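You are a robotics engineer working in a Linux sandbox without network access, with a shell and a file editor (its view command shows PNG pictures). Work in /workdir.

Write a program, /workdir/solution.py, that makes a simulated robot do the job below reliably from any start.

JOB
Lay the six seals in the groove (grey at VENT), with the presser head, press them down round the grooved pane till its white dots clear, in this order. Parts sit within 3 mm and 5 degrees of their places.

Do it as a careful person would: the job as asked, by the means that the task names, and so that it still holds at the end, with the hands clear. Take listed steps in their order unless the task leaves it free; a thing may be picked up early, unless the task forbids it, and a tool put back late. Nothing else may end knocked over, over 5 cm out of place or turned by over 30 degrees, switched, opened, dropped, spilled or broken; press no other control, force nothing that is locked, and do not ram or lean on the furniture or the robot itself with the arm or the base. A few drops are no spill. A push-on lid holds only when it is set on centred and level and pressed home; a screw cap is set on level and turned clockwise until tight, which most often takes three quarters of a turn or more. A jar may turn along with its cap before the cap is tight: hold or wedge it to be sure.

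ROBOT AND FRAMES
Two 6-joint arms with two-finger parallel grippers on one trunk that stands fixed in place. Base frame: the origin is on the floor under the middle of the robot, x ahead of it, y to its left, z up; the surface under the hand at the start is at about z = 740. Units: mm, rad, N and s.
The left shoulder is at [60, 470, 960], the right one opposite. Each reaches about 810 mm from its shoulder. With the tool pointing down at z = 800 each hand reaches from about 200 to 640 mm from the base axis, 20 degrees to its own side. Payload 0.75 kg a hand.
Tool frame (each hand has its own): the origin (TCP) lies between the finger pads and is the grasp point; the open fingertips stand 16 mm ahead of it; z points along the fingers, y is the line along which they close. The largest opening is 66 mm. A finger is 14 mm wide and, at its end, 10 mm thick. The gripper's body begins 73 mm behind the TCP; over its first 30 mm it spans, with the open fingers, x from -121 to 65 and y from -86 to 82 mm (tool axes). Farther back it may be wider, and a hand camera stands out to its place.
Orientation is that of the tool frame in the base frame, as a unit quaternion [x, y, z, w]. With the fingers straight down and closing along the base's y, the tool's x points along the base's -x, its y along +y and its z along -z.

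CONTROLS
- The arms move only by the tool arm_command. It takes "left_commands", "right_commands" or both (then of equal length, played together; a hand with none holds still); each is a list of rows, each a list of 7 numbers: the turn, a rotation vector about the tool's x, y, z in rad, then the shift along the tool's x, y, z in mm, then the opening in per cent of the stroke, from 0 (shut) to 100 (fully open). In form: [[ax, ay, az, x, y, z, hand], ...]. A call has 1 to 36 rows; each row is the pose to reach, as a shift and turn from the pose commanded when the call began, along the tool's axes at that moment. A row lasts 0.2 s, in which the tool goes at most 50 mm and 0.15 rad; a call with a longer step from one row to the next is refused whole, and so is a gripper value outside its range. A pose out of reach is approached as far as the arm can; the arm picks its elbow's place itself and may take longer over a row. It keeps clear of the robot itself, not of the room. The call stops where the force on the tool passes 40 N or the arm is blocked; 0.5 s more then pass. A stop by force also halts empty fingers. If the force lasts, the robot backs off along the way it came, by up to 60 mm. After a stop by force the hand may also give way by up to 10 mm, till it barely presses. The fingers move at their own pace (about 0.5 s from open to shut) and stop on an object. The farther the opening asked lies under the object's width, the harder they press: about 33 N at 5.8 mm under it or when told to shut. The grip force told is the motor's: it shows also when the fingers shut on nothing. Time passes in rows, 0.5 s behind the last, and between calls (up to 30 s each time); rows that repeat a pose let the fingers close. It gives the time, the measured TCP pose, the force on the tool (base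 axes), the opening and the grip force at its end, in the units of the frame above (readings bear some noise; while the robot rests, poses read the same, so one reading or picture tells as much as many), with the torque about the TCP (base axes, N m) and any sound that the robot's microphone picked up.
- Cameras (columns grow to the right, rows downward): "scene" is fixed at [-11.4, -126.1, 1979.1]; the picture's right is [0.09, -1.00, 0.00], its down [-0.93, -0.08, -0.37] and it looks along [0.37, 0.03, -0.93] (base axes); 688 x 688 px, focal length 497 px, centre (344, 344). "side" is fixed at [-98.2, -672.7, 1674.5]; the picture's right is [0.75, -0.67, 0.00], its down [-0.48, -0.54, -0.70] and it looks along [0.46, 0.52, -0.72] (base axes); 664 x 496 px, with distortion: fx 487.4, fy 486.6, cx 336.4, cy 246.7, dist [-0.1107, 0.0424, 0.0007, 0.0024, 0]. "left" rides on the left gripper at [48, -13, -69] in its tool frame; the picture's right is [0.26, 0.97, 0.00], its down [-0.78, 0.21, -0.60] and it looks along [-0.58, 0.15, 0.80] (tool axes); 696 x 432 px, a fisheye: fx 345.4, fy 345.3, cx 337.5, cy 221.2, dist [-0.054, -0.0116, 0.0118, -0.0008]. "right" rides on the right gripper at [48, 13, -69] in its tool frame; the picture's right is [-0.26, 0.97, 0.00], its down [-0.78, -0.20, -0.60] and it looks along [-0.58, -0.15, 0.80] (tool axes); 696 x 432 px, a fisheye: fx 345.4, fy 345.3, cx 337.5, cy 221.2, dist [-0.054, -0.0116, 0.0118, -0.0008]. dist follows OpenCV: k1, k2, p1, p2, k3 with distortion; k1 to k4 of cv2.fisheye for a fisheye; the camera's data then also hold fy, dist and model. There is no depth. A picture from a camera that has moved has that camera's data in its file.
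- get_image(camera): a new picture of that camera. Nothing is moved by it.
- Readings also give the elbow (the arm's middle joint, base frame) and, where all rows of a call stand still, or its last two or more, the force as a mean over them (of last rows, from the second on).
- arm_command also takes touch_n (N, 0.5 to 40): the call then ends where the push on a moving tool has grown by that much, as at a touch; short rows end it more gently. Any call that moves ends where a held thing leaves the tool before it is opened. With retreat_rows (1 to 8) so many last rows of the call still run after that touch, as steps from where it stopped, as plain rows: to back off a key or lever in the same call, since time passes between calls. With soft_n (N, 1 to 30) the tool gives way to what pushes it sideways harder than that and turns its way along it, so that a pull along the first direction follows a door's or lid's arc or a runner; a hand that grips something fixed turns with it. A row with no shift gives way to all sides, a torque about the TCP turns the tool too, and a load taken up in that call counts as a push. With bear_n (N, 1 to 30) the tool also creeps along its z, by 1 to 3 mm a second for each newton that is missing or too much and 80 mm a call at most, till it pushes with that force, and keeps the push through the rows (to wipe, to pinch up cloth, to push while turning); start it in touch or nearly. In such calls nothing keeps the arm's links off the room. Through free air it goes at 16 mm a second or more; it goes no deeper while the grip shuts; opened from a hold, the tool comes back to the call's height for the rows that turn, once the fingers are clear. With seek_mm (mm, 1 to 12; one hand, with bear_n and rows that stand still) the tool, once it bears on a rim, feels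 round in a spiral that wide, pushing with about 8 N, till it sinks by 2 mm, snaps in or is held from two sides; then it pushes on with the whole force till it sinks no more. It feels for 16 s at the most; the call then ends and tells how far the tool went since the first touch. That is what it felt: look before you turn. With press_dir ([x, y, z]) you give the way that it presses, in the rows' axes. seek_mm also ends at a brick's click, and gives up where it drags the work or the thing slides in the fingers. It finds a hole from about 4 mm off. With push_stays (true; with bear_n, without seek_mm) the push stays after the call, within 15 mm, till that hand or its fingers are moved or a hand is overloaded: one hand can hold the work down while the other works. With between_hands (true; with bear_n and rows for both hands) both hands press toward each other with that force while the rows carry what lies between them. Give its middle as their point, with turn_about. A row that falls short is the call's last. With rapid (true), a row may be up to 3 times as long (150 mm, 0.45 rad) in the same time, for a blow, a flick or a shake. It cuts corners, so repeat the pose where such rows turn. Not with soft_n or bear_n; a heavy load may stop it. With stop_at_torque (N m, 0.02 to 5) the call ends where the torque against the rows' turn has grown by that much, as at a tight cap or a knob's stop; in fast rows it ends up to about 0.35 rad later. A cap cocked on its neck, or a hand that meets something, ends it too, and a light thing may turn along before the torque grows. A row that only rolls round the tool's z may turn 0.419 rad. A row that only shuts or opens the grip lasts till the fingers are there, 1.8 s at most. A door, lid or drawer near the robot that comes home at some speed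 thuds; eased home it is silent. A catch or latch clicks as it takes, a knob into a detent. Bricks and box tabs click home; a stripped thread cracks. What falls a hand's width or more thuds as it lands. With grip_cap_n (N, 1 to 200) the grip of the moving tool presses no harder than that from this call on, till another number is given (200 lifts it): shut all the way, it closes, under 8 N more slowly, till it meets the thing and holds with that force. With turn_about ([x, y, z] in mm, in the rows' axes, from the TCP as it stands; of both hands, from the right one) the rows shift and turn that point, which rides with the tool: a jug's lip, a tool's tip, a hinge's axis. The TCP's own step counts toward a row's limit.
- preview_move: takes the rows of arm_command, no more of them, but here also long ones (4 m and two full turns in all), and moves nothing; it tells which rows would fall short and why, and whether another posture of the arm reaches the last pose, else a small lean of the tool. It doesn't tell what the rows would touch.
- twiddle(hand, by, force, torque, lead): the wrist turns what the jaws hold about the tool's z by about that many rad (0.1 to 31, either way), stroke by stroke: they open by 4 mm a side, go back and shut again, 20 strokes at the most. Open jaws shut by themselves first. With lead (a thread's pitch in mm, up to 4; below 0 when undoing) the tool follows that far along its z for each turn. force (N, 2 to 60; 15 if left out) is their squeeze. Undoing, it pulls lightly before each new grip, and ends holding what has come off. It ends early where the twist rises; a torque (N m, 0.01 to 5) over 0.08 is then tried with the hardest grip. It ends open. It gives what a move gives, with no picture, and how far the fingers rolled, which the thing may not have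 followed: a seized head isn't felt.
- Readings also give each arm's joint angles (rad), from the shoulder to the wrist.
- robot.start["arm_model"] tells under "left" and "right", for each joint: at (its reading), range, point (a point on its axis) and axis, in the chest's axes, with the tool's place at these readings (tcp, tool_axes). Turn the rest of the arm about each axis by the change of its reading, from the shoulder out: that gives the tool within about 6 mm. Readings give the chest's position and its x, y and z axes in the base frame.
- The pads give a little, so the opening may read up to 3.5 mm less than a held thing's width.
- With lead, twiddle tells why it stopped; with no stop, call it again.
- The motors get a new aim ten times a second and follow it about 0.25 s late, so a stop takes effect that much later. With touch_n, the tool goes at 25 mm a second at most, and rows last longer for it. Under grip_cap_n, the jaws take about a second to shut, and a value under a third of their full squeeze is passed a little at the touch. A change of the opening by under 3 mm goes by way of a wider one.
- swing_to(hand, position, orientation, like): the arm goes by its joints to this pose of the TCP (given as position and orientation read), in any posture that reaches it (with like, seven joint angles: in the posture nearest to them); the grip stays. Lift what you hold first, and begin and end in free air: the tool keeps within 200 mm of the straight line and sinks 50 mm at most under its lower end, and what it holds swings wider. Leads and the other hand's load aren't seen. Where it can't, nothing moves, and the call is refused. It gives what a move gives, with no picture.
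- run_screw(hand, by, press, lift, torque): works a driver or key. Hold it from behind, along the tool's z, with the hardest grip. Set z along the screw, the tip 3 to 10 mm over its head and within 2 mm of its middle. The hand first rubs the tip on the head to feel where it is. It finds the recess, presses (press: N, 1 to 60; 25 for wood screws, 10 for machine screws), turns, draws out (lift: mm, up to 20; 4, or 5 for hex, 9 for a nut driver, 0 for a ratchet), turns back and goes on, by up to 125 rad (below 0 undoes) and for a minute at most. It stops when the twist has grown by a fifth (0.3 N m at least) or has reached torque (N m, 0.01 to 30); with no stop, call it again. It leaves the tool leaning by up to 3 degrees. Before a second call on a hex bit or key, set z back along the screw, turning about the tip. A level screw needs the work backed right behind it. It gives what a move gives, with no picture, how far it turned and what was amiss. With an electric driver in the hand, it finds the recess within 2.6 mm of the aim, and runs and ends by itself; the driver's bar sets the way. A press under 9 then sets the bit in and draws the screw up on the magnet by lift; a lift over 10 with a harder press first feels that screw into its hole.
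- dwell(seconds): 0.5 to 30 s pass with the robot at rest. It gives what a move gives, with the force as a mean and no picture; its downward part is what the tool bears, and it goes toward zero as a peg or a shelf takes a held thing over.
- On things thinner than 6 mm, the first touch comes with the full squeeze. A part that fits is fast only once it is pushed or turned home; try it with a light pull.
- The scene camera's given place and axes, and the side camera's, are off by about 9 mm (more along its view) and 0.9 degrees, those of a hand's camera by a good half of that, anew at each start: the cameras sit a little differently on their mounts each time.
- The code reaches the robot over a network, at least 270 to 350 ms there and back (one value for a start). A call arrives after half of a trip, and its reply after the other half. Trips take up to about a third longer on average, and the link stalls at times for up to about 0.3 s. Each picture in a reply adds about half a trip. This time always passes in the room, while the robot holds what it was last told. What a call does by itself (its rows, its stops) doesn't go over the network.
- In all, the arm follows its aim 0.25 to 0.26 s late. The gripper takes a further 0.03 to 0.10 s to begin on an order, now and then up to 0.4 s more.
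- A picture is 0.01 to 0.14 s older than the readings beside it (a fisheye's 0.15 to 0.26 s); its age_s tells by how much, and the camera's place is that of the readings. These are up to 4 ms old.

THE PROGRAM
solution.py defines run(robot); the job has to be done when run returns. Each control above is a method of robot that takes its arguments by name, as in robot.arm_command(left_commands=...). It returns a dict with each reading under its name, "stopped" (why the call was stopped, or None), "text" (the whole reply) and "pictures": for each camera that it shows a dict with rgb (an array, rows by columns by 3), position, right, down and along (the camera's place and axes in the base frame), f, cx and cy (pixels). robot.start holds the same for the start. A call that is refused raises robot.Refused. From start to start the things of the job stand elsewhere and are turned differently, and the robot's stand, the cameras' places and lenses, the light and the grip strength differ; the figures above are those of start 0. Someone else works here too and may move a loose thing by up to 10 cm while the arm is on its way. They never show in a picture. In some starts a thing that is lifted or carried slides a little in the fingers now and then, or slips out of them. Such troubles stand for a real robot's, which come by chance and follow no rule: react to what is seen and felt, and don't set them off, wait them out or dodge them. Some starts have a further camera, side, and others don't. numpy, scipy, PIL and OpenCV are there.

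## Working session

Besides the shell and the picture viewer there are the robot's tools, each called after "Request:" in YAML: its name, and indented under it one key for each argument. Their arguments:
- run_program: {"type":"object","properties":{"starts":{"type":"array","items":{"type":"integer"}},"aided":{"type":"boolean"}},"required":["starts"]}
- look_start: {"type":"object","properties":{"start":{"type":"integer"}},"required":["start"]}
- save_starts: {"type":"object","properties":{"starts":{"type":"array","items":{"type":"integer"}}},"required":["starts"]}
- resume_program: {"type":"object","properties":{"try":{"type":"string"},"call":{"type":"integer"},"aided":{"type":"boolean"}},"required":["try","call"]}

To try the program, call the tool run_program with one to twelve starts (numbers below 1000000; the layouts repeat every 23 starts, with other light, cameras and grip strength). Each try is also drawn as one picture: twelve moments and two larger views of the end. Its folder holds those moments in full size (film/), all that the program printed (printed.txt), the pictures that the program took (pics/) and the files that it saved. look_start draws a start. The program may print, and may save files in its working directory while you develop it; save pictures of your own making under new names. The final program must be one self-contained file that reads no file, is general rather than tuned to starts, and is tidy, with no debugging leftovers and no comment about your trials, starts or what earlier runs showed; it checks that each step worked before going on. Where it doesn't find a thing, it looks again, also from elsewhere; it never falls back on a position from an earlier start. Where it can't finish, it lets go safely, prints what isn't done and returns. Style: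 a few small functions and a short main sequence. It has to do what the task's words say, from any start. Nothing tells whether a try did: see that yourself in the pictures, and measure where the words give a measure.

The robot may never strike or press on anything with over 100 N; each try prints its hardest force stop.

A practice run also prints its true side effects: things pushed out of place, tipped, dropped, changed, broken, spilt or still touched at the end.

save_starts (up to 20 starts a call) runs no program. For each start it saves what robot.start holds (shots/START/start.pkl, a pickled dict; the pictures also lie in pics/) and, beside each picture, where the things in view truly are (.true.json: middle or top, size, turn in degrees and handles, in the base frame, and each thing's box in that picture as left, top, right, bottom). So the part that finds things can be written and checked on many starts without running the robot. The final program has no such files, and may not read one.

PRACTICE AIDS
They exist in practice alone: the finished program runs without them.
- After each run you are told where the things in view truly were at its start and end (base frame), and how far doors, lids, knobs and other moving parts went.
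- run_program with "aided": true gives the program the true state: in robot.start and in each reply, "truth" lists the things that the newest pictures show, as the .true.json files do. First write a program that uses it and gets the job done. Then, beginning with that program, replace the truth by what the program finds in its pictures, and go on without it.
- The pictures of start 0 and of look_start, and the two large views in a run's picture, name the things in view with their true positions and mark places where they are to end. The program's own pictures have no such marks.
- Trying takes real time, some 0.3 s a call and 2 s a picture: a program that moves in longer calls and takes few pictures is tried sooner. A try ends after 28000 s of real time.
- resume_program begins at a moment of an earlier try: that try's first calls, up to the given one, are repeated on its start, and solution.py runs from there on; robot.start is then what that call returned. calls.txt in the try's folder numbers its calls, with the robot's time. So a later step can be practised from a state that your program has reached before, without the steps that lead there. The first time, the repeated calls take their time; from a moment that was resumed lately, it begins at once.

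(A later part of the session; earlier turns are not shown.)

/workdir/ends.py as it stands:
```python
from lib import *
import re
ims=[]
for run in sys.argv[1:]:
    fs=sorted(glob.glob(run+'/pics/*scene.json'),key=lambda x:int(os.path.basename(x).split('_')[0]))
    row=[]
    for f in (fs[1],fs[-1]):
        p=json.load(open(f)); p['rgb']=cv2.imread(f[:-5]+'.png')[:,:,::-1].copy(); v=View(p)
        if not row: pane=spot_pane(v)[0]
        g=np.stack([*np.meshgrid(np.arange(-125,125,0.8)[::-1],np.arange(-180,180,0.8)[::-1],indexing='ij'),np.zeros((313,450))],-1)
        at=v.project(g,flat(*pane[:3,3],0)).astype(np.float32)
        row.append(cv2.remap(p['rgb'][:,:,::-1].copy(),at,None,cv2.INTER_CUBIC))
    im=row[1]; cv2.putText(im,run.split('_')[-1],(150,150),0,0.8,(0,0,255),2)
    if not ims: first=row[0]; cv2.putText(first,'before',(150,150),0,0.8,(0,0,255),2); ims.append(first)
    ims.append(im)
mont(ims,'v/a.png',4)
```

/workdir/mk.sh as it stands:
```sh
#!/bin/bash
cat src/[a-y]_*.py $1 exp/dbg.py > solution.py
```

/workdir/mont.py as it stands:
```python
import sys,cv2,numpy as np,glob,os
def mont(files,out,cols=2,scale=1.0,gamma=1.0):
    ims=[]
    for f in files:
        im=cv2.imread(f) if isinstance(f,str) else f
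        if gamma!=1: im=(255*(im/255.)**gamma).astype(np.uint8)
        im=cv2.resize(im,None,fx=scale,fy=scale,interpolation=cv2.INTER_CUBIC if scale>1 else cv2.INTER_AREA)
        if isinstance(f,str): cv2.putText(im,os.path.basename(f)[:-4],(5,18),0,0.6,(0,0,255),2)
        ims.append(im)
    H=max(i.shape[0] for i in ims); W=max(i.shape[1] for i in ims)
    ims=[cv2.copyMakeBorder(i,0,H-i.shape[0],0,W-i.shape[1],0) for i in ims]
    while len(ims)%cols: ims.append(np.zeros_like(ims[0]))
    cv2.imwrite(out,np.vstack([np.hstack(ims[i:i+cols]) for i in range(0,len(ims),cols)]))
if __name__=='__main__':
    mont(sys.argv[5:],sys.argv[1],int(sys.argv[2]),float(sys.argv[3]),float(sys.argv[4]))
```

View /workdir/v/a.png

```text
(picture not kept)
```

```bash
cd /workdir && cat src/e_search.py src/b_view.py; cat offline.py
```

```text
# ---------------------------------------------------------------- searching a picture

CELL = 3.0
GRID = np.stack(np.meshgrid(np.arange(60, 960, CELL), np.arange(-900, 960, CELL), indexing="ij"), -1)


def cells(points):
    index = np.round((np.asarray(points)[..., :2] - GRID[0, 0]) / CELL).astype(int)
    return np.clip(index[..., 0], 0, GRID.shape[0] - 1), np.clip(index[..., 1], 0, GRID.shape[1] - 1)


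def morph(image, operation, width):
    disc = cv2.getStructuringElement(cv2.MORPH_ELLIPSE, (int(width / CELL) | 1,) * 2)
    return cv2.morphologyEx(image.astype(np.float32), operation, disc)


def from_above(view, z):
    """The picture as a map of the level z."""
    return view.sample(view.project(np.dstack([GRID, np.full(GRID.shape[:2], z)])))


def beyond_pane(pane, points):
    """How far points lie outside the pane's edge."""
    local = np.abs((points[..., :2] - pane[:2, 3]) @ pane[:2, :2]) - (GROOVE_HALF - BEND)
    return np.linalg.norm(np.maximum(local, 0), axis=-1) - (BEND + PANE_RIM)


def middle_line(thing):
    return (thing.pose @ STATIONS[thing.kind])[:, :3, 3]


def centre(thing):
    return thing.pose[:3, 3] if thing.kind == "presser" else middle_line(thing).mean(0)


def apart(thing, other):
    return np.linalg.norm((centre(thing) - centre(other))[:2])


def on_table(thing):
    return centre(thing)[2] < TABLE + 8


def distance_map(points):
    free = np.ones(GRID.shape[:2], np.uint8)
    free[cells(np.reshape(points, (-1, 3)))] = 0
    return CELL * np.minimum(cv2.distanceTransform(free, cv2.DIST_L2, 5), 999)


def ridges(shade, seen, full):
    """For twelve directions: how much darker a strip is than both its flanks, from 0 to 1."""
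    shade, maps = np.log(shade + 10), []
    middle, around = morph(shade, cv2.MORPH_DILATE, 9), np.where(seen, shade, np.median(shade[seen]))
    for angle in np.arange(12) * np.pi / 12:
        step = np.array([-np.sin(angle), np.cos(angle)]) / CELL
        flanks = [np.maximum(*(np.roll(around, np.round(side * far * step).astype(int), (0, 1)) for far in (12, 19)))
                  for side in (1, -1)]
        maps.append(np.clip((np.minimum(*flanks) - middle) / full, 0, 1) * seen)
    return np.array(maps, np.float32)


def match(maps, frames, places, yaws):
    """Scores a line through frames, for every yaw and place, on maps by direction."""
    scores = []
    for yaw in yaws:
        turned = flat(0, 0, 0, yaw) @ frames
        direction = np.round(np.arctan2(turned[:, 1, 0], turned[:, 0, 0]) * 12 / np.pi).astype(int) % 12
        scores.append(maps[(direction, *cells(places[:, None] + turned[:, :2, 3]))].mean(1))
    return np.array(scores)


def best_pose(scores, places, yaws, z):
    yaw, place = np.unravel_index(scores.argmax(), scores.shape)
    return flat(*places[place], z, yaws[yaw])


def spot_pane(view, guess=None):
    """Finds the groove's ring, anywhere or near a guess. Gives its pose and a score up to 1."""
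    rgb, seen = from_above(view, PANE_TOP)
    maps = ridges(rgb[..., 2], seen, 0.2)
    if guess is None:
        places = GRID[50:210:3, ::3].reshape(-1, 2)
        yaws = np.arange(-90, 90, 6) * DEG
        guess = best_pose(match(maps, GROOVE[::4], places, yaws), places, yaws, PANE_TOP)
    places, yaws = GRID[np.linalg.norm(GRID - guess[:2, 3], axis=2) < 60], yaw_of(guess) + np.arange(-8, 9, 2) * DEG
    scores = match(maps, GROOVE, places, yaws)
    return best_pose(scores, places, yaws, PANE_TOP), scores.max()


def vent_sign(view, pane):
    """Above zero where the bluish VENT label is at the pane's -x, below zero where it is opposite."""
    patch = np.stack([*np.meshgrid(np.arange(57, 70), np.arange(-16, 17)), np.zeros((33, 13))], -1)
    (near, seen), (far, also) = (view.sample(view.project(side * patch, pane)) for side in (-1, 1))
    return np.median((near - far) @ [0, -1, 1]) * (seen & also).mean()


def spot_seals(view, pane, allowed, laid):
    """Finds the loose seals where allowed, the clearest first. Parts under the pane count as unknown."""
    z = TABLE + 9
    rgb, seen = from_above(view, z)
    eye, red, shade = view.camera[:3, 3], rgb[..., 0], np.maximum(rgb @ [0, 1, -0.6], 0)
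    if not (seen & allowed).any():
        return []
    on_pane = GRID + (eye[:2] - GRID) * (PANE_TOP - z) / (eye[2] - z)
    edge, bright, wood = beyond_pane(pane, GRID), *(np.percentile(c[seen & allowed], 60) for c in (red, shade))
    seen &= distance_map([point for seal in laid for point in middle_line(seal)])[cells(on_pane)] > 17
    unknown = ~seen | ((beyond_pane(pane, on_pane) < 3) & (edge > -30))
    tint = np.log((red + 15) / (rgb[..., 1] + 15))
    plain = np.abs(tint - np.median(tint[seen & allowed]) + 0.07) < 0.2
    maps = ridges(np.minimum(shade, 0.85 * wood), seen, 0.25) * (allowed & plain)
    maps = np.where(unknown, np.maximum(2 * maps - 1, 0), 2 * maps - 1)
    places, yaws = GRID[allowed & ((maps.max(0) > 0.3) | (unknown & (np.abs(edge) < 30)))], np.arange(0, 360, 4) * DEG
    found = []
    while len(places) and len(found) < 8:
        scores = {}
        for kind in ("corner", "straight"):
            half = HALF_LENGTH[kind]
            past = np.array([station(kind, s) for s in (-half - 7, half + 7)])
            scores[kind] = (2 * half * match(maps, STATIONS[kind][1:-1:2], places, yaws)
                            - 15 * match(np.maximum(maps, 0), past, places, yaws))
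        kind = max(scores, key=lambda kind: scores[kind].max())
        if scores[kind].max() < 35:
            break
        seal = Thing(kind, best_pose(scores[kind], places, yaws, TABLE))
        line = cells(middle_line(seal))
        shown = maps.max(0)[line] > 0.3
        if kind == "straight" and np.median(red[line][shown]) > 0.38 * bright:
            seal.kind = "vent"
        if (shown & (beyond_pane(pane, on_pane[line]) < -5)).mean() > 0.35:
            seal.pose[:3, 3] = *on_pane[cells(seal.pose[:3, 3])], PANE_TOP
        found.append(seal)
        maps[:, distance_map(np.c_[GRID[line], shown]) < 11] = -1
        places = places[np.maximum(*scores.values()).max(0) > 35]
    return found


def spot_presser(view, pane, allowed):
    """Finds the blue knob, on the table or on the pane: a list with the presser, or an empty one."""
    for z, possible in ((TABLE, beyond_pane(pane, GRID) > 8), (PANE_TOP, beyond_pane(pane, GRID) < 8)):
        rgb, seen = from_above(view, z + 38)
        blue = ((rgb[..., 2] > 1.25 * rgb[..., 0] + 10) & seen).astype(np.float32)
        score = (2 * cv2.GaussianBlur(blue, (0, 0), 3) - 2.5 * cv2.GaussianBlur(blue, (0, 0), 10)) * allowed
        best = np.unravel_index(score.argmax(), score.shape)
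        if score[best] > 0.5 and possible[best]:
            return [Thing("presser", flat(*GRID[best], z, 0))]
    return []


def spot_table(view, pane):
    """Gives the table's area and the part of it that large, unknown things cover."""
    rgb, seen = from_above(view, TABLE)
    edge = beyond_pane(pane, GRID)
    red, green, blue = np.log((rgb + 1) / np.median(rgb[seen & (edge > 20) & (edge < 80)], axis=0)).transpose(2, 0, 1)
    glaring = (rgb[..., 1] > 245) & (rgb[..., 1] - rgb[..., 2] > 28)
    bare = seen & (glaring | ((blue - green < 0.16) & (np.abs(red - green) < 0.15) & (green > -0.7)))
    _, parts = cv2.connectedComponents((morph(bare, cv2.MORPH_OPEN, 15) > 0).astype(np.uint8) | (edge < 20))
    table = np.zeros(GRID.shape[:2], np.uint8)
    cv2.fillConvexPoly(table, cv2.convexHull(cv2.findNonZero((parts == parts[cells(pane[:3, 3])]).astype(np.uint8))), 1)
    covered = morph(morph((table > 0) & ~bare & (edge > 20), cv2.MORPH_CLOSE, 15), cv2.MORPH_OPEN, 90)
    return table > 0, (covered > 0) & seen
# ---------------------------------------------------------------- pictures

class View:
    """A picture with its lens and the camera's pose."""

    def __init__(self, picture):
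        self.rgb = cv2.GaussianBlur(picture["rgb"].astype(np.float32), (0, 0), 0.7)
        u, _, v = np.linalg.svd(np.array([picture[k] for k in ("right", "down", "along")]).T)
        self.camera = pose(picture["position"])
        self.camera[:3, :3] = u @ v
        self.focal = np.array([picture["f"], picture.get("fy", picture["f"])])
        self.centre = np.array([picture["cx"], picture["cy"]])
        self.model, self.dist = picture.get("model"), picture.get("dist")
        self.hidden = np.ones(self.rgb.shape[:2], np.uint8)
        self.hidden[2:-2, 2:-2] = 0
        if self.model == "fisheye":
            rows, cols = np.indices(self.hidden.shape)
            self.hidden[np.hypot(cols - self.centre[0], rows - self.centre[1]) > 0.95 * self.focal[0]] = 1

    def project(self, points, frame=np.eye(4)):
        q = apply(inv(self.camera) @ frame, points)
        if self.model == "fisheye":
            r = np.hypot(q[..., 0], q[..., 1]) + 1e-9
            t = np.minimum(np.arctan2(r, q[..., 2]), 1.4)
            xy = q[..., :2] * (t * np.polyval([*self.dist[::-1], 1], t * t) / r)[..., None]
        else:
            xy = q[..., :2] / np.maximum(q[..., 2:], 1.0)
            if self.model == "radial":
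                r2 = np.minimum((xy ** 2).sum(-1, keepdims=True), 2.0)
                xy = xy * (1 + self.dist[0] * r2 + self.dist[1] * r2 ** 2)
        return xy * self.focal + self.centre

    def sample(self, pixels):
        """Colours at a 2D array of pixel positions, and which of them are in plain sight."""
        at = pixels.astype(np.float32)
        hidden = cv2.remap(self.hidden, at, None, cv2.INTER_NEAREST, borderValue=1)
        return cv2.remap(self.rgb, at, None, cv2.INTER_LINEAR), hidden == 0

    def hide(self, pieces, frame, margin=3):
        """Marks what convex pieces of a body cover."""
        for piece in self.project(pieces, frame):
            hull = cv2.convexHull(np.round(piece).astype(np.int32))
            cv2.fillConvexPoly(self.hidden, hull, 1)
            cv2.polylines(self.hidden, [hull], True, 1, 2 * margin)


def find_edges(view, frame, outline, reach):
    """Looks across each outline point for the step in colour that belongs to it."""
    points, tangents, outward, colour = outline
    at = view.project(points, frame)
    along = view.project(points + 0.1 * tangents, frame) - at
    out = view.project(points + 0.1 * outward, frame) - at
    normals = unit(along[:, ::-1] * [1, -1])
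    scale = (normals * out).sum(1) / 0.1
    normals *= np.sign(scale)[:, None]
    span = np.maximum(reach * np.abs(scale), 2.0)
    steps = np.arange(-span.max() - 3, span.max() + 3, 0.5)
    rgb, seen = view.sample(at[:, None] + steps[None, :, None] * normals[:, None])
    drop = -2 * gaussian_filter1d((rgb * colour[:, None]).sum(2), 1.5, axis=1, order=1)
    seen = cv2.erode(seen.astype(np.uint8), np.ones((1, 7), np.uint8)) > 0
    score = drop * seen * np.maximum(1 - 0.5 * (steps / span[:, None]) ** 2, 0) * (abs(steps) < span[:, None])
    score[:, 1:-1] *= (drop[:, 1:-1] >= drop[:, :-2]) & (drop[:, 1:-1] >= drop[:, 2:])
    rows, best = np.arange(len(at)), np.clip(score.argmax(1), 1, len(steps) - 2)
    a, b, c = (drop[rows, best + k] for k in (-1, 0, 1))
    offset = steps[best] + 0.25 * np.clip((a - c) / np.minimum(a - 2 * b + c, -1e-6), -1, 1)
    in_sight = seen[:, len(steps) // 2]
    return at + offset[:, None] * normals, normals, score[rows, best] > 2.5, in_sight


def fit(view, start, outline_of, doubt, reaches, pivot=np.eye(4)):
    """Fits a body's pose to the edges in a picture.

    doubt tells how far each of the six coordinates (about pivot) may differ from start.
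    A seventh one allows for blur, which shifts all edges outward or inward alike.
    Gives the pose, the share of the outline in sight that matches, and its number of points.
    """
    doubt, x = np.r_[doubt, 0.5], np.zeros(7)

    def placed(x):
        return start @ pivot @ pose(x[:3], x[3:6]) @ inv(pivot)

    for reach in reaches:
        outline = outline_of(inv(placed(x * doubt)) @ view.camera[:, 3])
        edges, normals, found, in_sight = find_edges(view, placed(x * doubt), outline, reach)

        def misses(x):
            gap = view.project(outline[0][found], placed(x * doubt)) - edges[found]
            return (gap * normals[found]).sum(1) + x[6] * doubt[6]

        for _ in range(6):
            r = misses(x)
            slope = np.array([misses(x + 1e-3 * e) - r for e in np.eye(7)]).T / 1e-3
            weight = 1 / (1 + (r / max(0.6, 0.5 * reach)) ** 2)
            x = x - np.linalg.solve(slope.T * weight @ slope + np.eye(7), slope.T @ (weight * r) + x)
    matched = int((np.abs(misses(x)) < 1.0).sum())
    return placed(x * doubt), matched / max(in_sight.sum(), matched, 1), matched


def best_fit(view, starts, *how):
    """The fit, from several starts, that matches the most of an outline."""
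    return max((fit(view, start, *how) for start in starts), key=lambda found: found[1] * found[2])


from lib import *
def pic(f):
    p=json.load(open(f)); p['rgb']=cv2.imread(f[:-5]+'.png')[:,:,::-1].copy(); v=View(p); v.raw=p['rgb']; return v
def files(run,cam): return [f for f in sorted(glob.glob(run+'/pics/*%s.json'%cam),key=lambda x:int(os.path.basename(x).split('_')[0])) if not os.path.basename(f).startswith('000')]
def joints_of(arm,v):
    T=v.camera@inv(arm.told_mount); return arm.refine(arm.inverse(T),T)
def calibrated(run,k):
    b=Bench(Fake(k)); v=pic(files(run,'scene')[0]); pane=spot_pane(v)[0]; b.pane=pane@flat(0,0,0,np.pi*(vent_sign(v,pane)<0)); b.map_table(v)
    sightings,prior=[],b.pane
    for arm in b.arms:
        shots={}
        for f in files(run,arm.side)[:5]:
            v=pic(f); shots[v]=joints_of(arm,v)
        arm.gap=66; arm.find_mount(shots)
        for view in 2*list(shots):
            if view in shots and (camera:=camera_by_pane(arm.placed(view,shots[view]),b.pane)) is not None:
                sightings.append((arm,shots.pop(view),camera)); b.solve_errors(sightings,prior)
    print('pane',b.pane[:3,3],yaw_of(b.pane)/DEG,len(sightings))
    return b
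def look(arm,run,n,gap):
    v=pic('%s/pics/%03d_%s.json'%(run,n,arm.side)); arm.joints=joints_of(arm,v); arm.gap=gap
    return arm.placed(v,arm.joints)
```

```bash
cd /workdir && ./mk.sh exp/none.py && python3 - <<'E'
import cv2,numpy as np
from mont import mont
R='runs/049_start121/pics/'
ims=[]
im=cv2.imread(R+'144_side.png'); ims.append(cv2.resize(im[90:234,240:472],(696,432),interpolation=cv2.INTER_CUBIC))
for n in ('172_left','235_right','257_right'):
    im=cv2.imread(R+n+'.png'); cv2.putText(im,n,(5,20),0,0.7,(0,0,255),2); ims.append(im)
mont(ims,'v/a.png',2)
E
python3 ends.py runs/049_* >/dev/null; cp v/a.png v/ends49.png; python3 - <<'E'
import os; os.chdir('/workdir')
import cv2,numpy as np
from mont import mont
R='runs/049_start121/pics/'
ims=[]
im=cv2.imread(R+'144_side.png'); ims.append(cv2.resize(im[90:234,240:472],(696,432),interpolation=cv2.INTER_CUBIC))
for n in ('172_left','235_right','257_right'):
    im=cv2.imread(R+n+'.png'); cv2.putText(im,n,(5,20),0,0.7,(0,0,255),2); ims.append(im)
mont(ims,'v/a.png',2)
E
```

```text
(no output)
```

View /workdir/v/a.png

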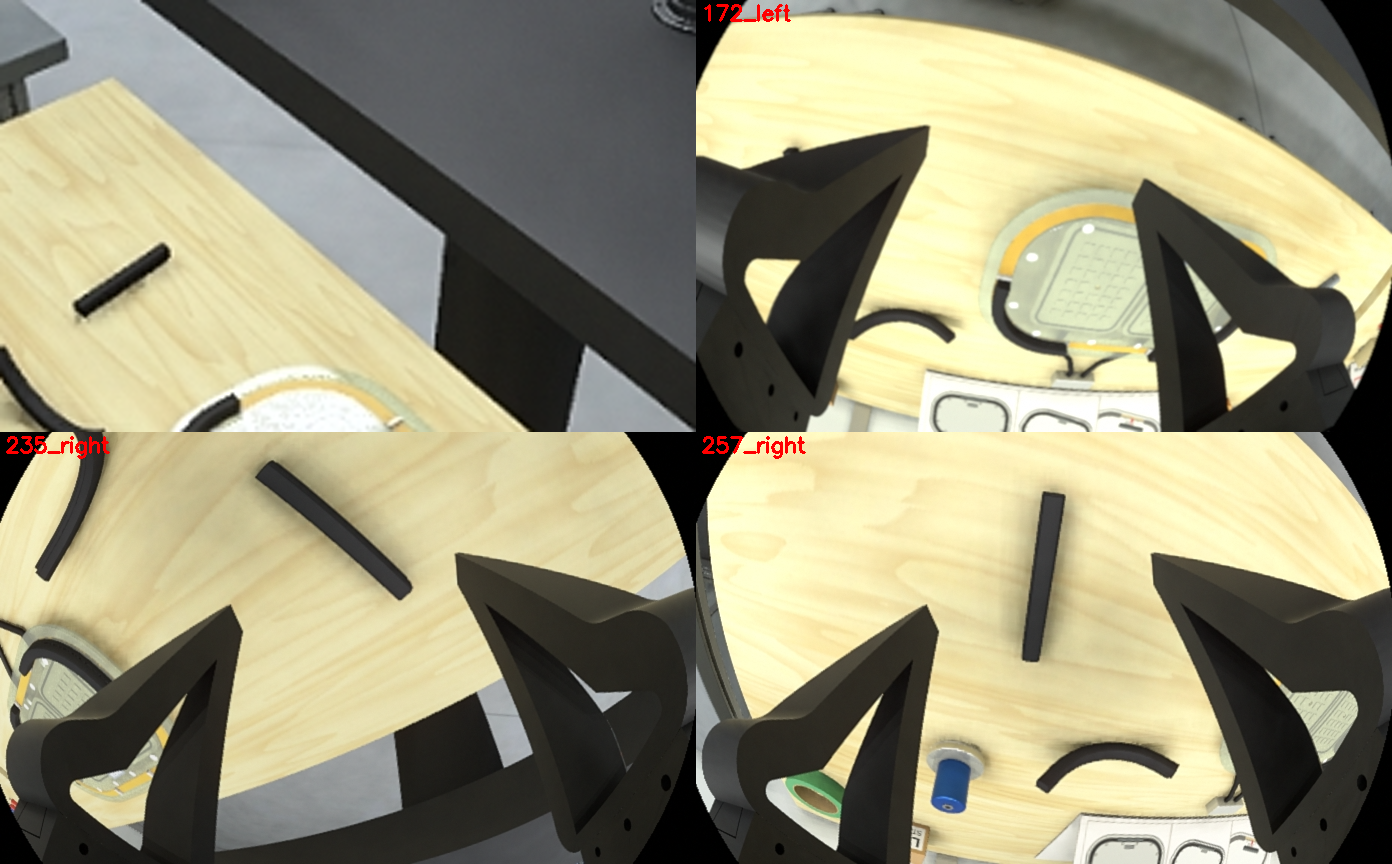

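View /workdir/v/ends49.png

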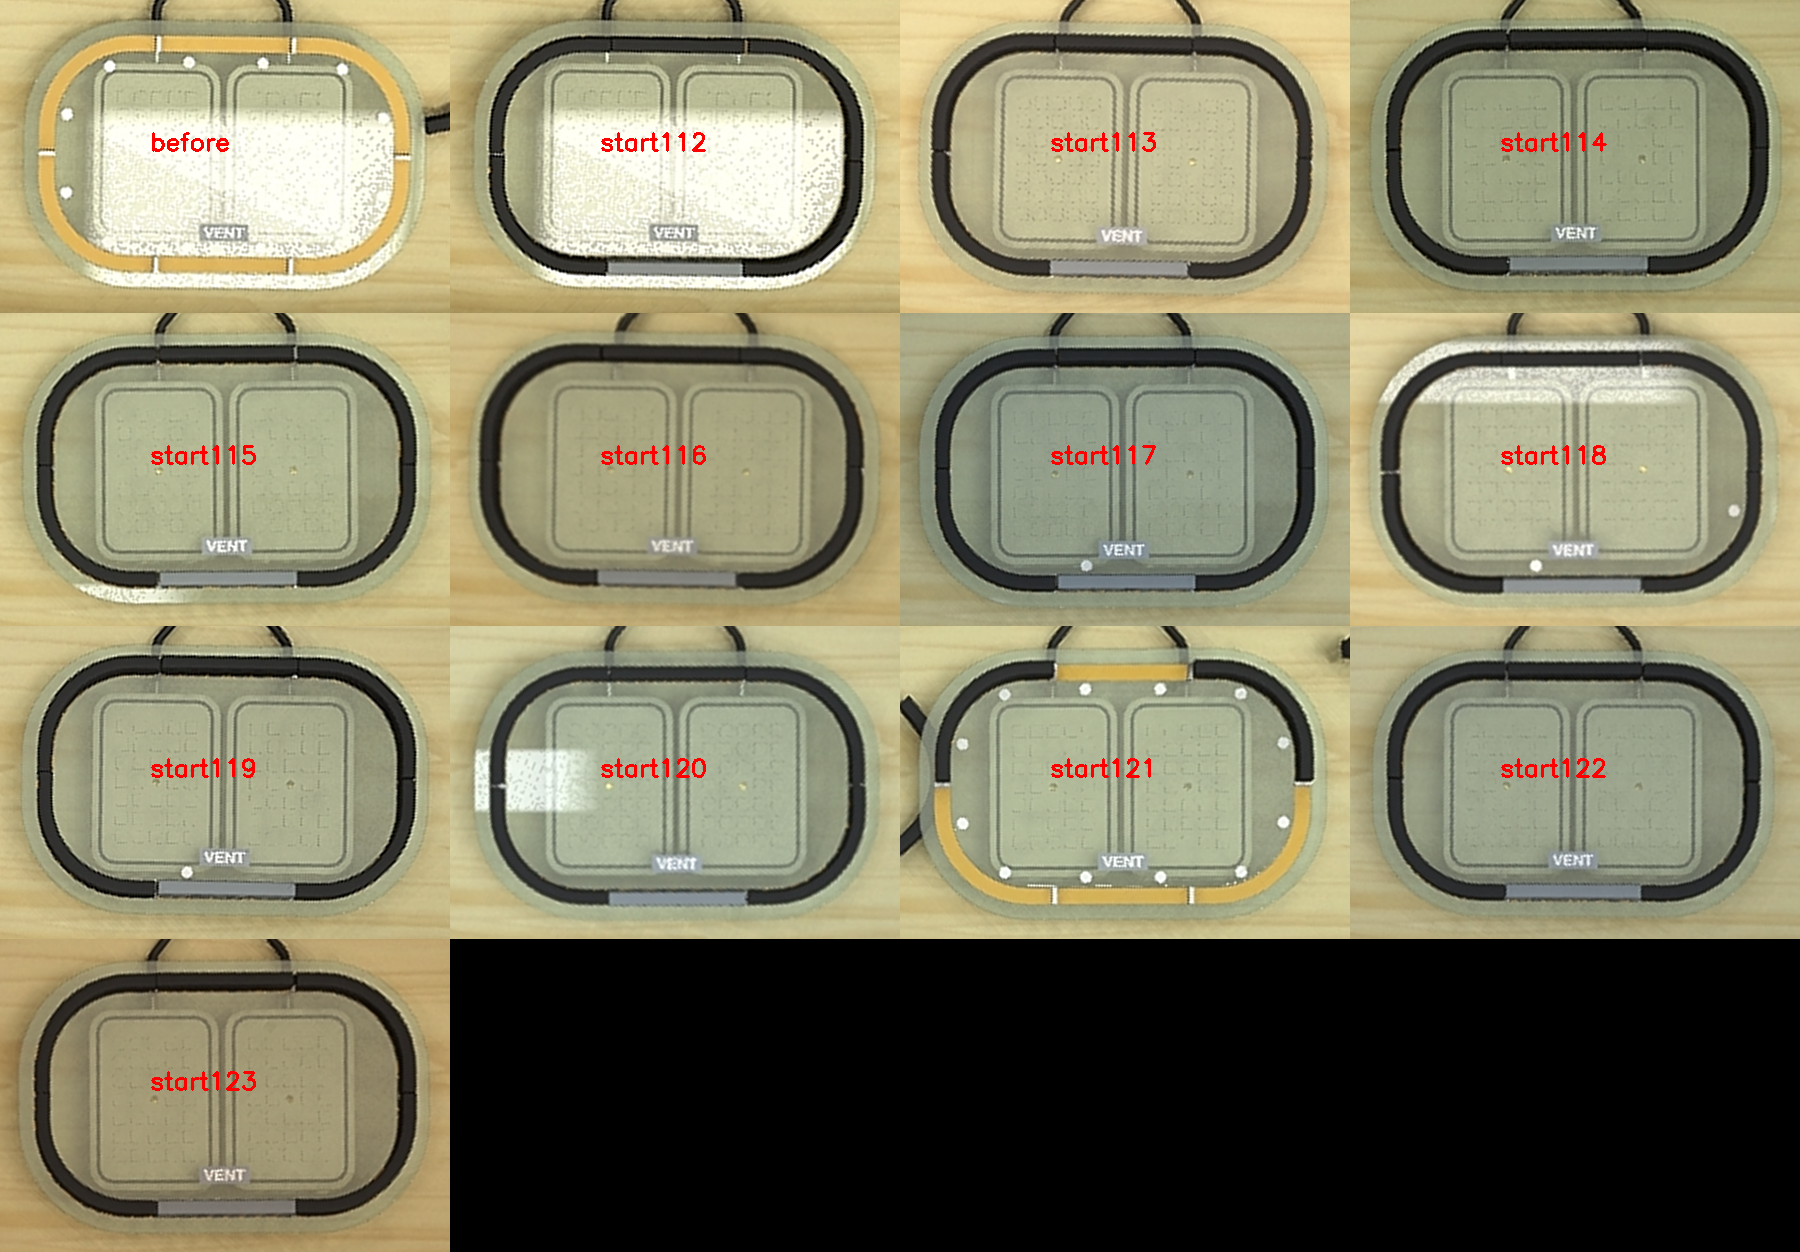

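Request:
run_program:
  starts: [121]
  aided: true

```text
start 121: the program ran to its end; ended at 866 s after 411 calls; force stops 0; side effects: none; picture: runs/050_start121/film.png
truly, at the start (base frame, mm): corner seal middle [532.0, -30.0, 748.0], turned 150.0 degrees; corner seal middle [606.0, 520.0, 748.0], turned 71.0 degrees; corner seal middle [457.0, 425.0, 748.0], turned 174.0 degrees; corner seal middle [372.0, 34.0, 748.0], turned -158.0 degrees; straight seal middle [430.0, -92.0, 748.0], turned -169.0 degrees; vent seal middle [418.0, 599.0, 748.0], turned -38.0 degrees; presser head middle [627.0, -113.0, 769.0], turned 141.0 degrees; grooved pane middle [449.0, 260.0, 766.0], turned -90.0 degrees; seal leaflet middle [797.0, 260.0, 873.0], turned -90.0 degrees
truly, at the end (base frame, mm): corner seal middle [390.0, 373.0, 774.0], turned 46.0 degrees; corner seal middle [506.0, 147.0, 774.0], turned -135.0 degrees; corner seal middle [390.0, 147.0, 774.0], turned 134.0 degrees; corner seal middle [507.0, 373.0, 774.0], turned -45.0 degrees; straight seal middle [539.0, 261.0, 774.0], turned -90.0 degrees; vent seal middle [359.0, 261.0, 774.0], turned 90.0 degrees; presser head middle [627.0, -112.0, 769.0], turned 140.0 degrees; grooved pane middle [449.0, 260.0, 766.0], turned -90.0 degrees
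```

```bash
cd /workdir && cat ends.py; for k in 117 118 119; do ls runs/049_start$k/pics | grep png | tail -42 | tr '\n' ' '; echo; done; cat lastlooks.py; cat t_dots.py
```

```text
from lib import *
import re
ims=[]
for run in sys.argv[1:]:
    fs=sorted(glob.glob(run+'/pics/*scene.json'),key=lambda x:int(os.path.basename(x).split('_')[0]))
    row=[]
    for f in (fs[1],fs[-1]):
        p=json.load(open(f)); p['rgb']=cv2.imread(f[:-5]+'.png')[:,:,::-1].copy(); v=View(p)
        if not row: pane=spot_pane(v)[0]
        g=np.stack([*np.meshgrid(np.arange(-125,125,0.8)[::-1],np.arange(-180,180,0.8)[::-1],indexing='ij'),np.zeros((313,450))],-1)
        at=v.project(g,flat(*pane[:3,3],0)).astype(np.float32)
        row.append(cv2.remap(p['rgb'][:,:,::-1].copy(),at,None,cv2.INTER_CUBIC))
    im=row[1]; cv2.putText(im,run.split('_')[-1],(150,150),0,0.8,(0,0,255),2)
    if not ims: first=row[0]; cv2.putText(first,'before',(150,150),0,0.8,(0,0,255),2); ims.append(first)
    ims.append(im)
mont(ims,'v/a.png',4)
236_left.png 239_left.png 242_left.png 245_left.png 248_left.png 252_left.png 255_left.png 261_right.png 263_right.png 269_right.png 271_right.png 282_left.png 284_left.png 291_left.png 293_left.png 299_left.png 306_left.png 312_left.png 318_left.png 325_left.png 331_left.png 337_left.png 344_left.png 350_left.png 356_left.png 362_left.png 366_left.png 374_scene.png 377_left.png 379_left.png 382_left.png 385_left.png 389_left.png 392_left.png 396_left.png 399_left.png 403_scene.png 406_right.png 408_right.png 414_right.png 416_right.png 425_scene.png 
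355_right.png 357_right.png 368_left.png 370_left.png 377_left.png 379_left.png 385_left.png 392_left.png 395_left.png 403_scene.png 406_left.png 408_left.png 411_left.png 413_left.png 416_left.png 418_left.png 421_left.png 423_left.png 425_left.png 427_left.png 430_left.png 432_left.png 438_left.png 440_left.png 447_left.png 453_left.png 459_left.png 465_left.png 471_left.png 478_left.png 484_left.png 490_left.png 497_left.png 499_left.png 503_left.png 505_left.png 508_scene.png 511_right.png 513_right.png 519_right.png 521_right.png 529_scene.png 
258_right.png 265_right.png 267_right.png 278_left.png 280_left.png 286_left.png 288_left.png 295_left.png 301_left.png 307_left.png 314_left.png 320_left.png 326_left.png 333_left.png 339_left.png 345_left.png 351_left.png 355_left.png 363_scene.png 366_left.png 368_left.png 371_left.png 373_left.png 375_left.png 379_left.png 382_left.png 385_left.png 389_left.png 393_left.png 396_left.png 398_left.png 405_left.png 407_left.png 413_left.png 420_left.png 427_left.png 429_scene.png 432_right.png 434_right.png 440_right.png 442_right.png 451_scene.png 
from lib import *
ims=[]
for run in sys.argv[1:]:
    fs=sorted(glob.glob(run+'/pics/*left.png'),key=lambda x:int(os.path.basename(x).split('_')[0]))
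    for f in fs[-6:]:
        im=cv2.resize(cv2.imread(f),None,fx=0.8,fy=0.8,interpolation=cv2.INTER_AREA); cv2.putText(im,run.split('_')[-1]+' '+os.path.basename(f),(5,20),0,0.6,(0,0,255),2); ims.append(im)
mont(ims,'v/a.png',3)
from lib import *
def level(v,pane,dot):
    patch=dot+np.stack([*np.meshgrid(np.arange(-6,7),np.arange(-6,7)),np.zeros((13,13))],-1)
    rgb,seen=v.sample(v.project(patch,pane))
    return cv2.erode(rgb[...,2].copy(),np.ones((5,5),np.uint8))[2:-2,2:-2].max(),seen.all()
def base(v,pane,dot):
    patch=0.8*dot+np.stack([*np.meshgrid(np.arange(-20,21,2),np.arange(-20,21,2)),np.zeros((21,21))],-1)
    rgb,seen=v.sample(v.project(patch,pane))
    return np.median(rgb[...,2])
for run in sorted(glob.glob('runs/0*')):
    if not os.path.exists(run+'/views.pkl'): continue
    E=runviews(run); A=[];B=[];L=[]
    for n,e in E.items():
        if e['tag'] not in ('pane','dots','height'): continue
        try: v=loadview(run,e)
        except Exception as x: continue
        pane=e['items'][0][0] if e['tag']!='height' else pickle.load(open('runs/014_start0/state.pkl','rb'))['pane']
        for d in DOTS:
            if np.linalg.norm(apply(pane,d)-v.camera[:3,3])>300: continue
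            l,ok=level(v,pane,d); b=base(v,pane,d)
            if not ok: continue
            A.append(l/b); L.append((l,b))
            g=GROOVE[np.linalg.norm(GROOVE[:,:2,3]-d[:2],axis=1).argmin()]
            d2=d+g[:3,0]*16*np.sign(g[:2,0]@(-d[:2]*[1,0] if abs(d[1])>100 else -d[:2]*[0,1]))+g[:3,1]*1
            l,ok=level(v,pane,d2)
            if ok: B.append(l/b)
    if A: print(run,len(A),'dot',np.percentile(A,[2,5,10,50,90]),'none',np.percentile(B,[10,50,80,90,95]),np.median(L,0))
```

```bash
cd /workdir && python3 - <<'E'
import cv2,numpy as np
from mont import mont
ims=[]
for k,ns in ((117,(392,396,399)),(119,(389,393,396)),(118,(416,418,421,423,425,427))):
  for n in ns:
    im=cv2.imread('runs/049_start%d/pics/%03d_left.png'%(k,n)); im=cv2.resize(im,None,fx=.85,fy=.85,interpolation=cv2.INTER_AREA); cv2.putText(im,'%d %d'%(k,n),(5,20),0,0.7,(0,0,255),2); ims.append(im)
mont(ims,'v/a.png',3)
E
for r in runs/0[345]*; do [ -f $r/out.txt ] && grep -H " DOT " $r/out.txt; done | awk '{r=$6/$7; if (r>1.08) print $1,$3,$5,$6,$7,r}' | sort -k6 -n | tail -60
```

```text
runs/044_start107/out.txt:#350 [v114] 5 229.94 194.97 1.17936
runs/040_start80/out.txt:#344 [v126] 5 241.88 203.78 1.18697
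runs/040_start80/out.txt:#334 [v123] 4 193.57 160.96 1.2026
runs/033_start21/out.txt:#317 [v120] 5 224.04 183.28 1.22239
runs/033_start11/out.txt:#298 [v104] 3 250.08 199.00 1.25668
runs/040_start83/out.txt:#358 [v115] 5 233.47 183.15 1.27475
runs/033_start10/out.txt:#350 [v122] 3 251.86 195.15 1.2906
runs/030_start46/out.txt:#467 [v163] 3 252.08 195.26 1.291
runs/033_start11/out.txt:#352 [v126] 1 224.01 173.50 1.29112
runs/030_start46/out.txt:#469 [v165] 3 254.33 195.37 1.30179
runs/036_start72/out.txt:#409 [v114] 2 231.96 176.79 1.31207
runs/033_start15/out.txt:#345 [v119] 5 215.62 163.76 1.31668
runs/033_start11/out.txt:#350 [v125] 1 204.28 154.79 1.31972
runs/033_start11/out.txt:#300 [v105] 3 238.41 180.04 1.32421
runs/033_start14/out.txt:#312 [v107] 3 204.80 153.35 1.33551
runs/033_start11/out.txt:#304 [v108] 5 249.30 185.57 1.34343
runs/036_start72/out.txt:#453 [v130] 2 205.45 151.88 1.35271
runs/035_start72/out.txt:#431 [v121] 1 217.54 160.23 1.35767
runs/040_start80/out.txt:#332 [v122] 4 235.15 172.22 1.3654
runs/040_start83/out.txt:#345 [v109] 3 225.85 165.24 1.3668
runs/040_start80/out.txt:#330 [v121] 4 232.43 169.76 1.36917
runs/033_start10/out.txt:#352 [v123] 3 233.58 169.50 1.37805
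runs/036_start72/out.txt:#450 [v129] 2 239.93 173.65 1.38169
runs/033_start14/out.txt:#322 [v112] 5 207.10 149.25 1.3876
runs/033_start14/out.txt:#318 [v111] 5 228.59 163.64 1.39691
runs/033_start14/out.txt:#314 [v108] 3 212.85 151.79 1.40227
runs/033_start11/out.txt:#308 [v109] 5 249.67 177.90 1.40343
runs/036_start72/out.txt:#406 [v113] 2 219.99 155.61 1.41373
runs/033_start10/out.txt:#360 [v127] 5 251.58 177.48 1.41751
runs/033_start15/out.txt:#334 [v114] 3 193.64 135.81 1.42582
runs/040_start80/out.txt:#337 [v124] 5 225.82 158.24 1.42707
runs/033_start15/out.txt:#332 [v113] 3 203.89 141.94 1.43645
runs/033_start11/out.txt:#348 [v124] 1 218.57 152.07 1.4373
runs/033_start21/out.txt:#304 [v114] 3 213.32 148.38 1.43766
runs/040_start80/out.txt:#341 [v125] 5 236.03 164.13 1.43807
runs/040_start83/out.txt:#347 [v110] 3 232.14 161.32 1.439
runs/035_start72/out.txt:#429 [v120] 1 220.35 152.12 1.44853
runs/035_start72/out.txt:#438 [v125] 5 238.80 164.41 1.45247
runs/033_start21/out.txt:#306 [v115] 3 215.31 147.80 1.45677
runs/033_start10/out.txt:#356 [v126] 5 236.47 162.01 1.4596
runs/040_start83/out.txt:#355 [v114] 5 234.76 160.46 1.46304
runs/035_start72/out.txt:#433 [v122] 1 238.46 162.43 1.46808
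runs/033_start21/out.txt:#314 [v119] 5 210.02 141.44 1.48487
runs/036_start72/out.txt:#417 [v119] 5 241.53 161.84 1.4924
runs/036_start72/out.txt:#419 [v120] 5 246.41 164.70 1.49611
runs/033_start15/out.txt:#342 [v118] 5 194.84 130.23 1.49612
runs/033_start15/out.txt:#338 [v117] 5 197.66 131.78 1.49992
runs/033_start21/out.txt:#310 [v118] 5 227.51 151.15 1.50519
runs/036_start72/out.txt:#404 [v112] 2 232.59 154.50 1.50544
runs/040_start83/out.txt:#351 [v113] 5 222.84 147.14 1.51448
runs/035_start72/out.txt:#440 [v126] 5 242.68 158.60 1.53014
runs/036_start72/out.txt:#448 [v128] 2 222.23 144.51 1.53782
```

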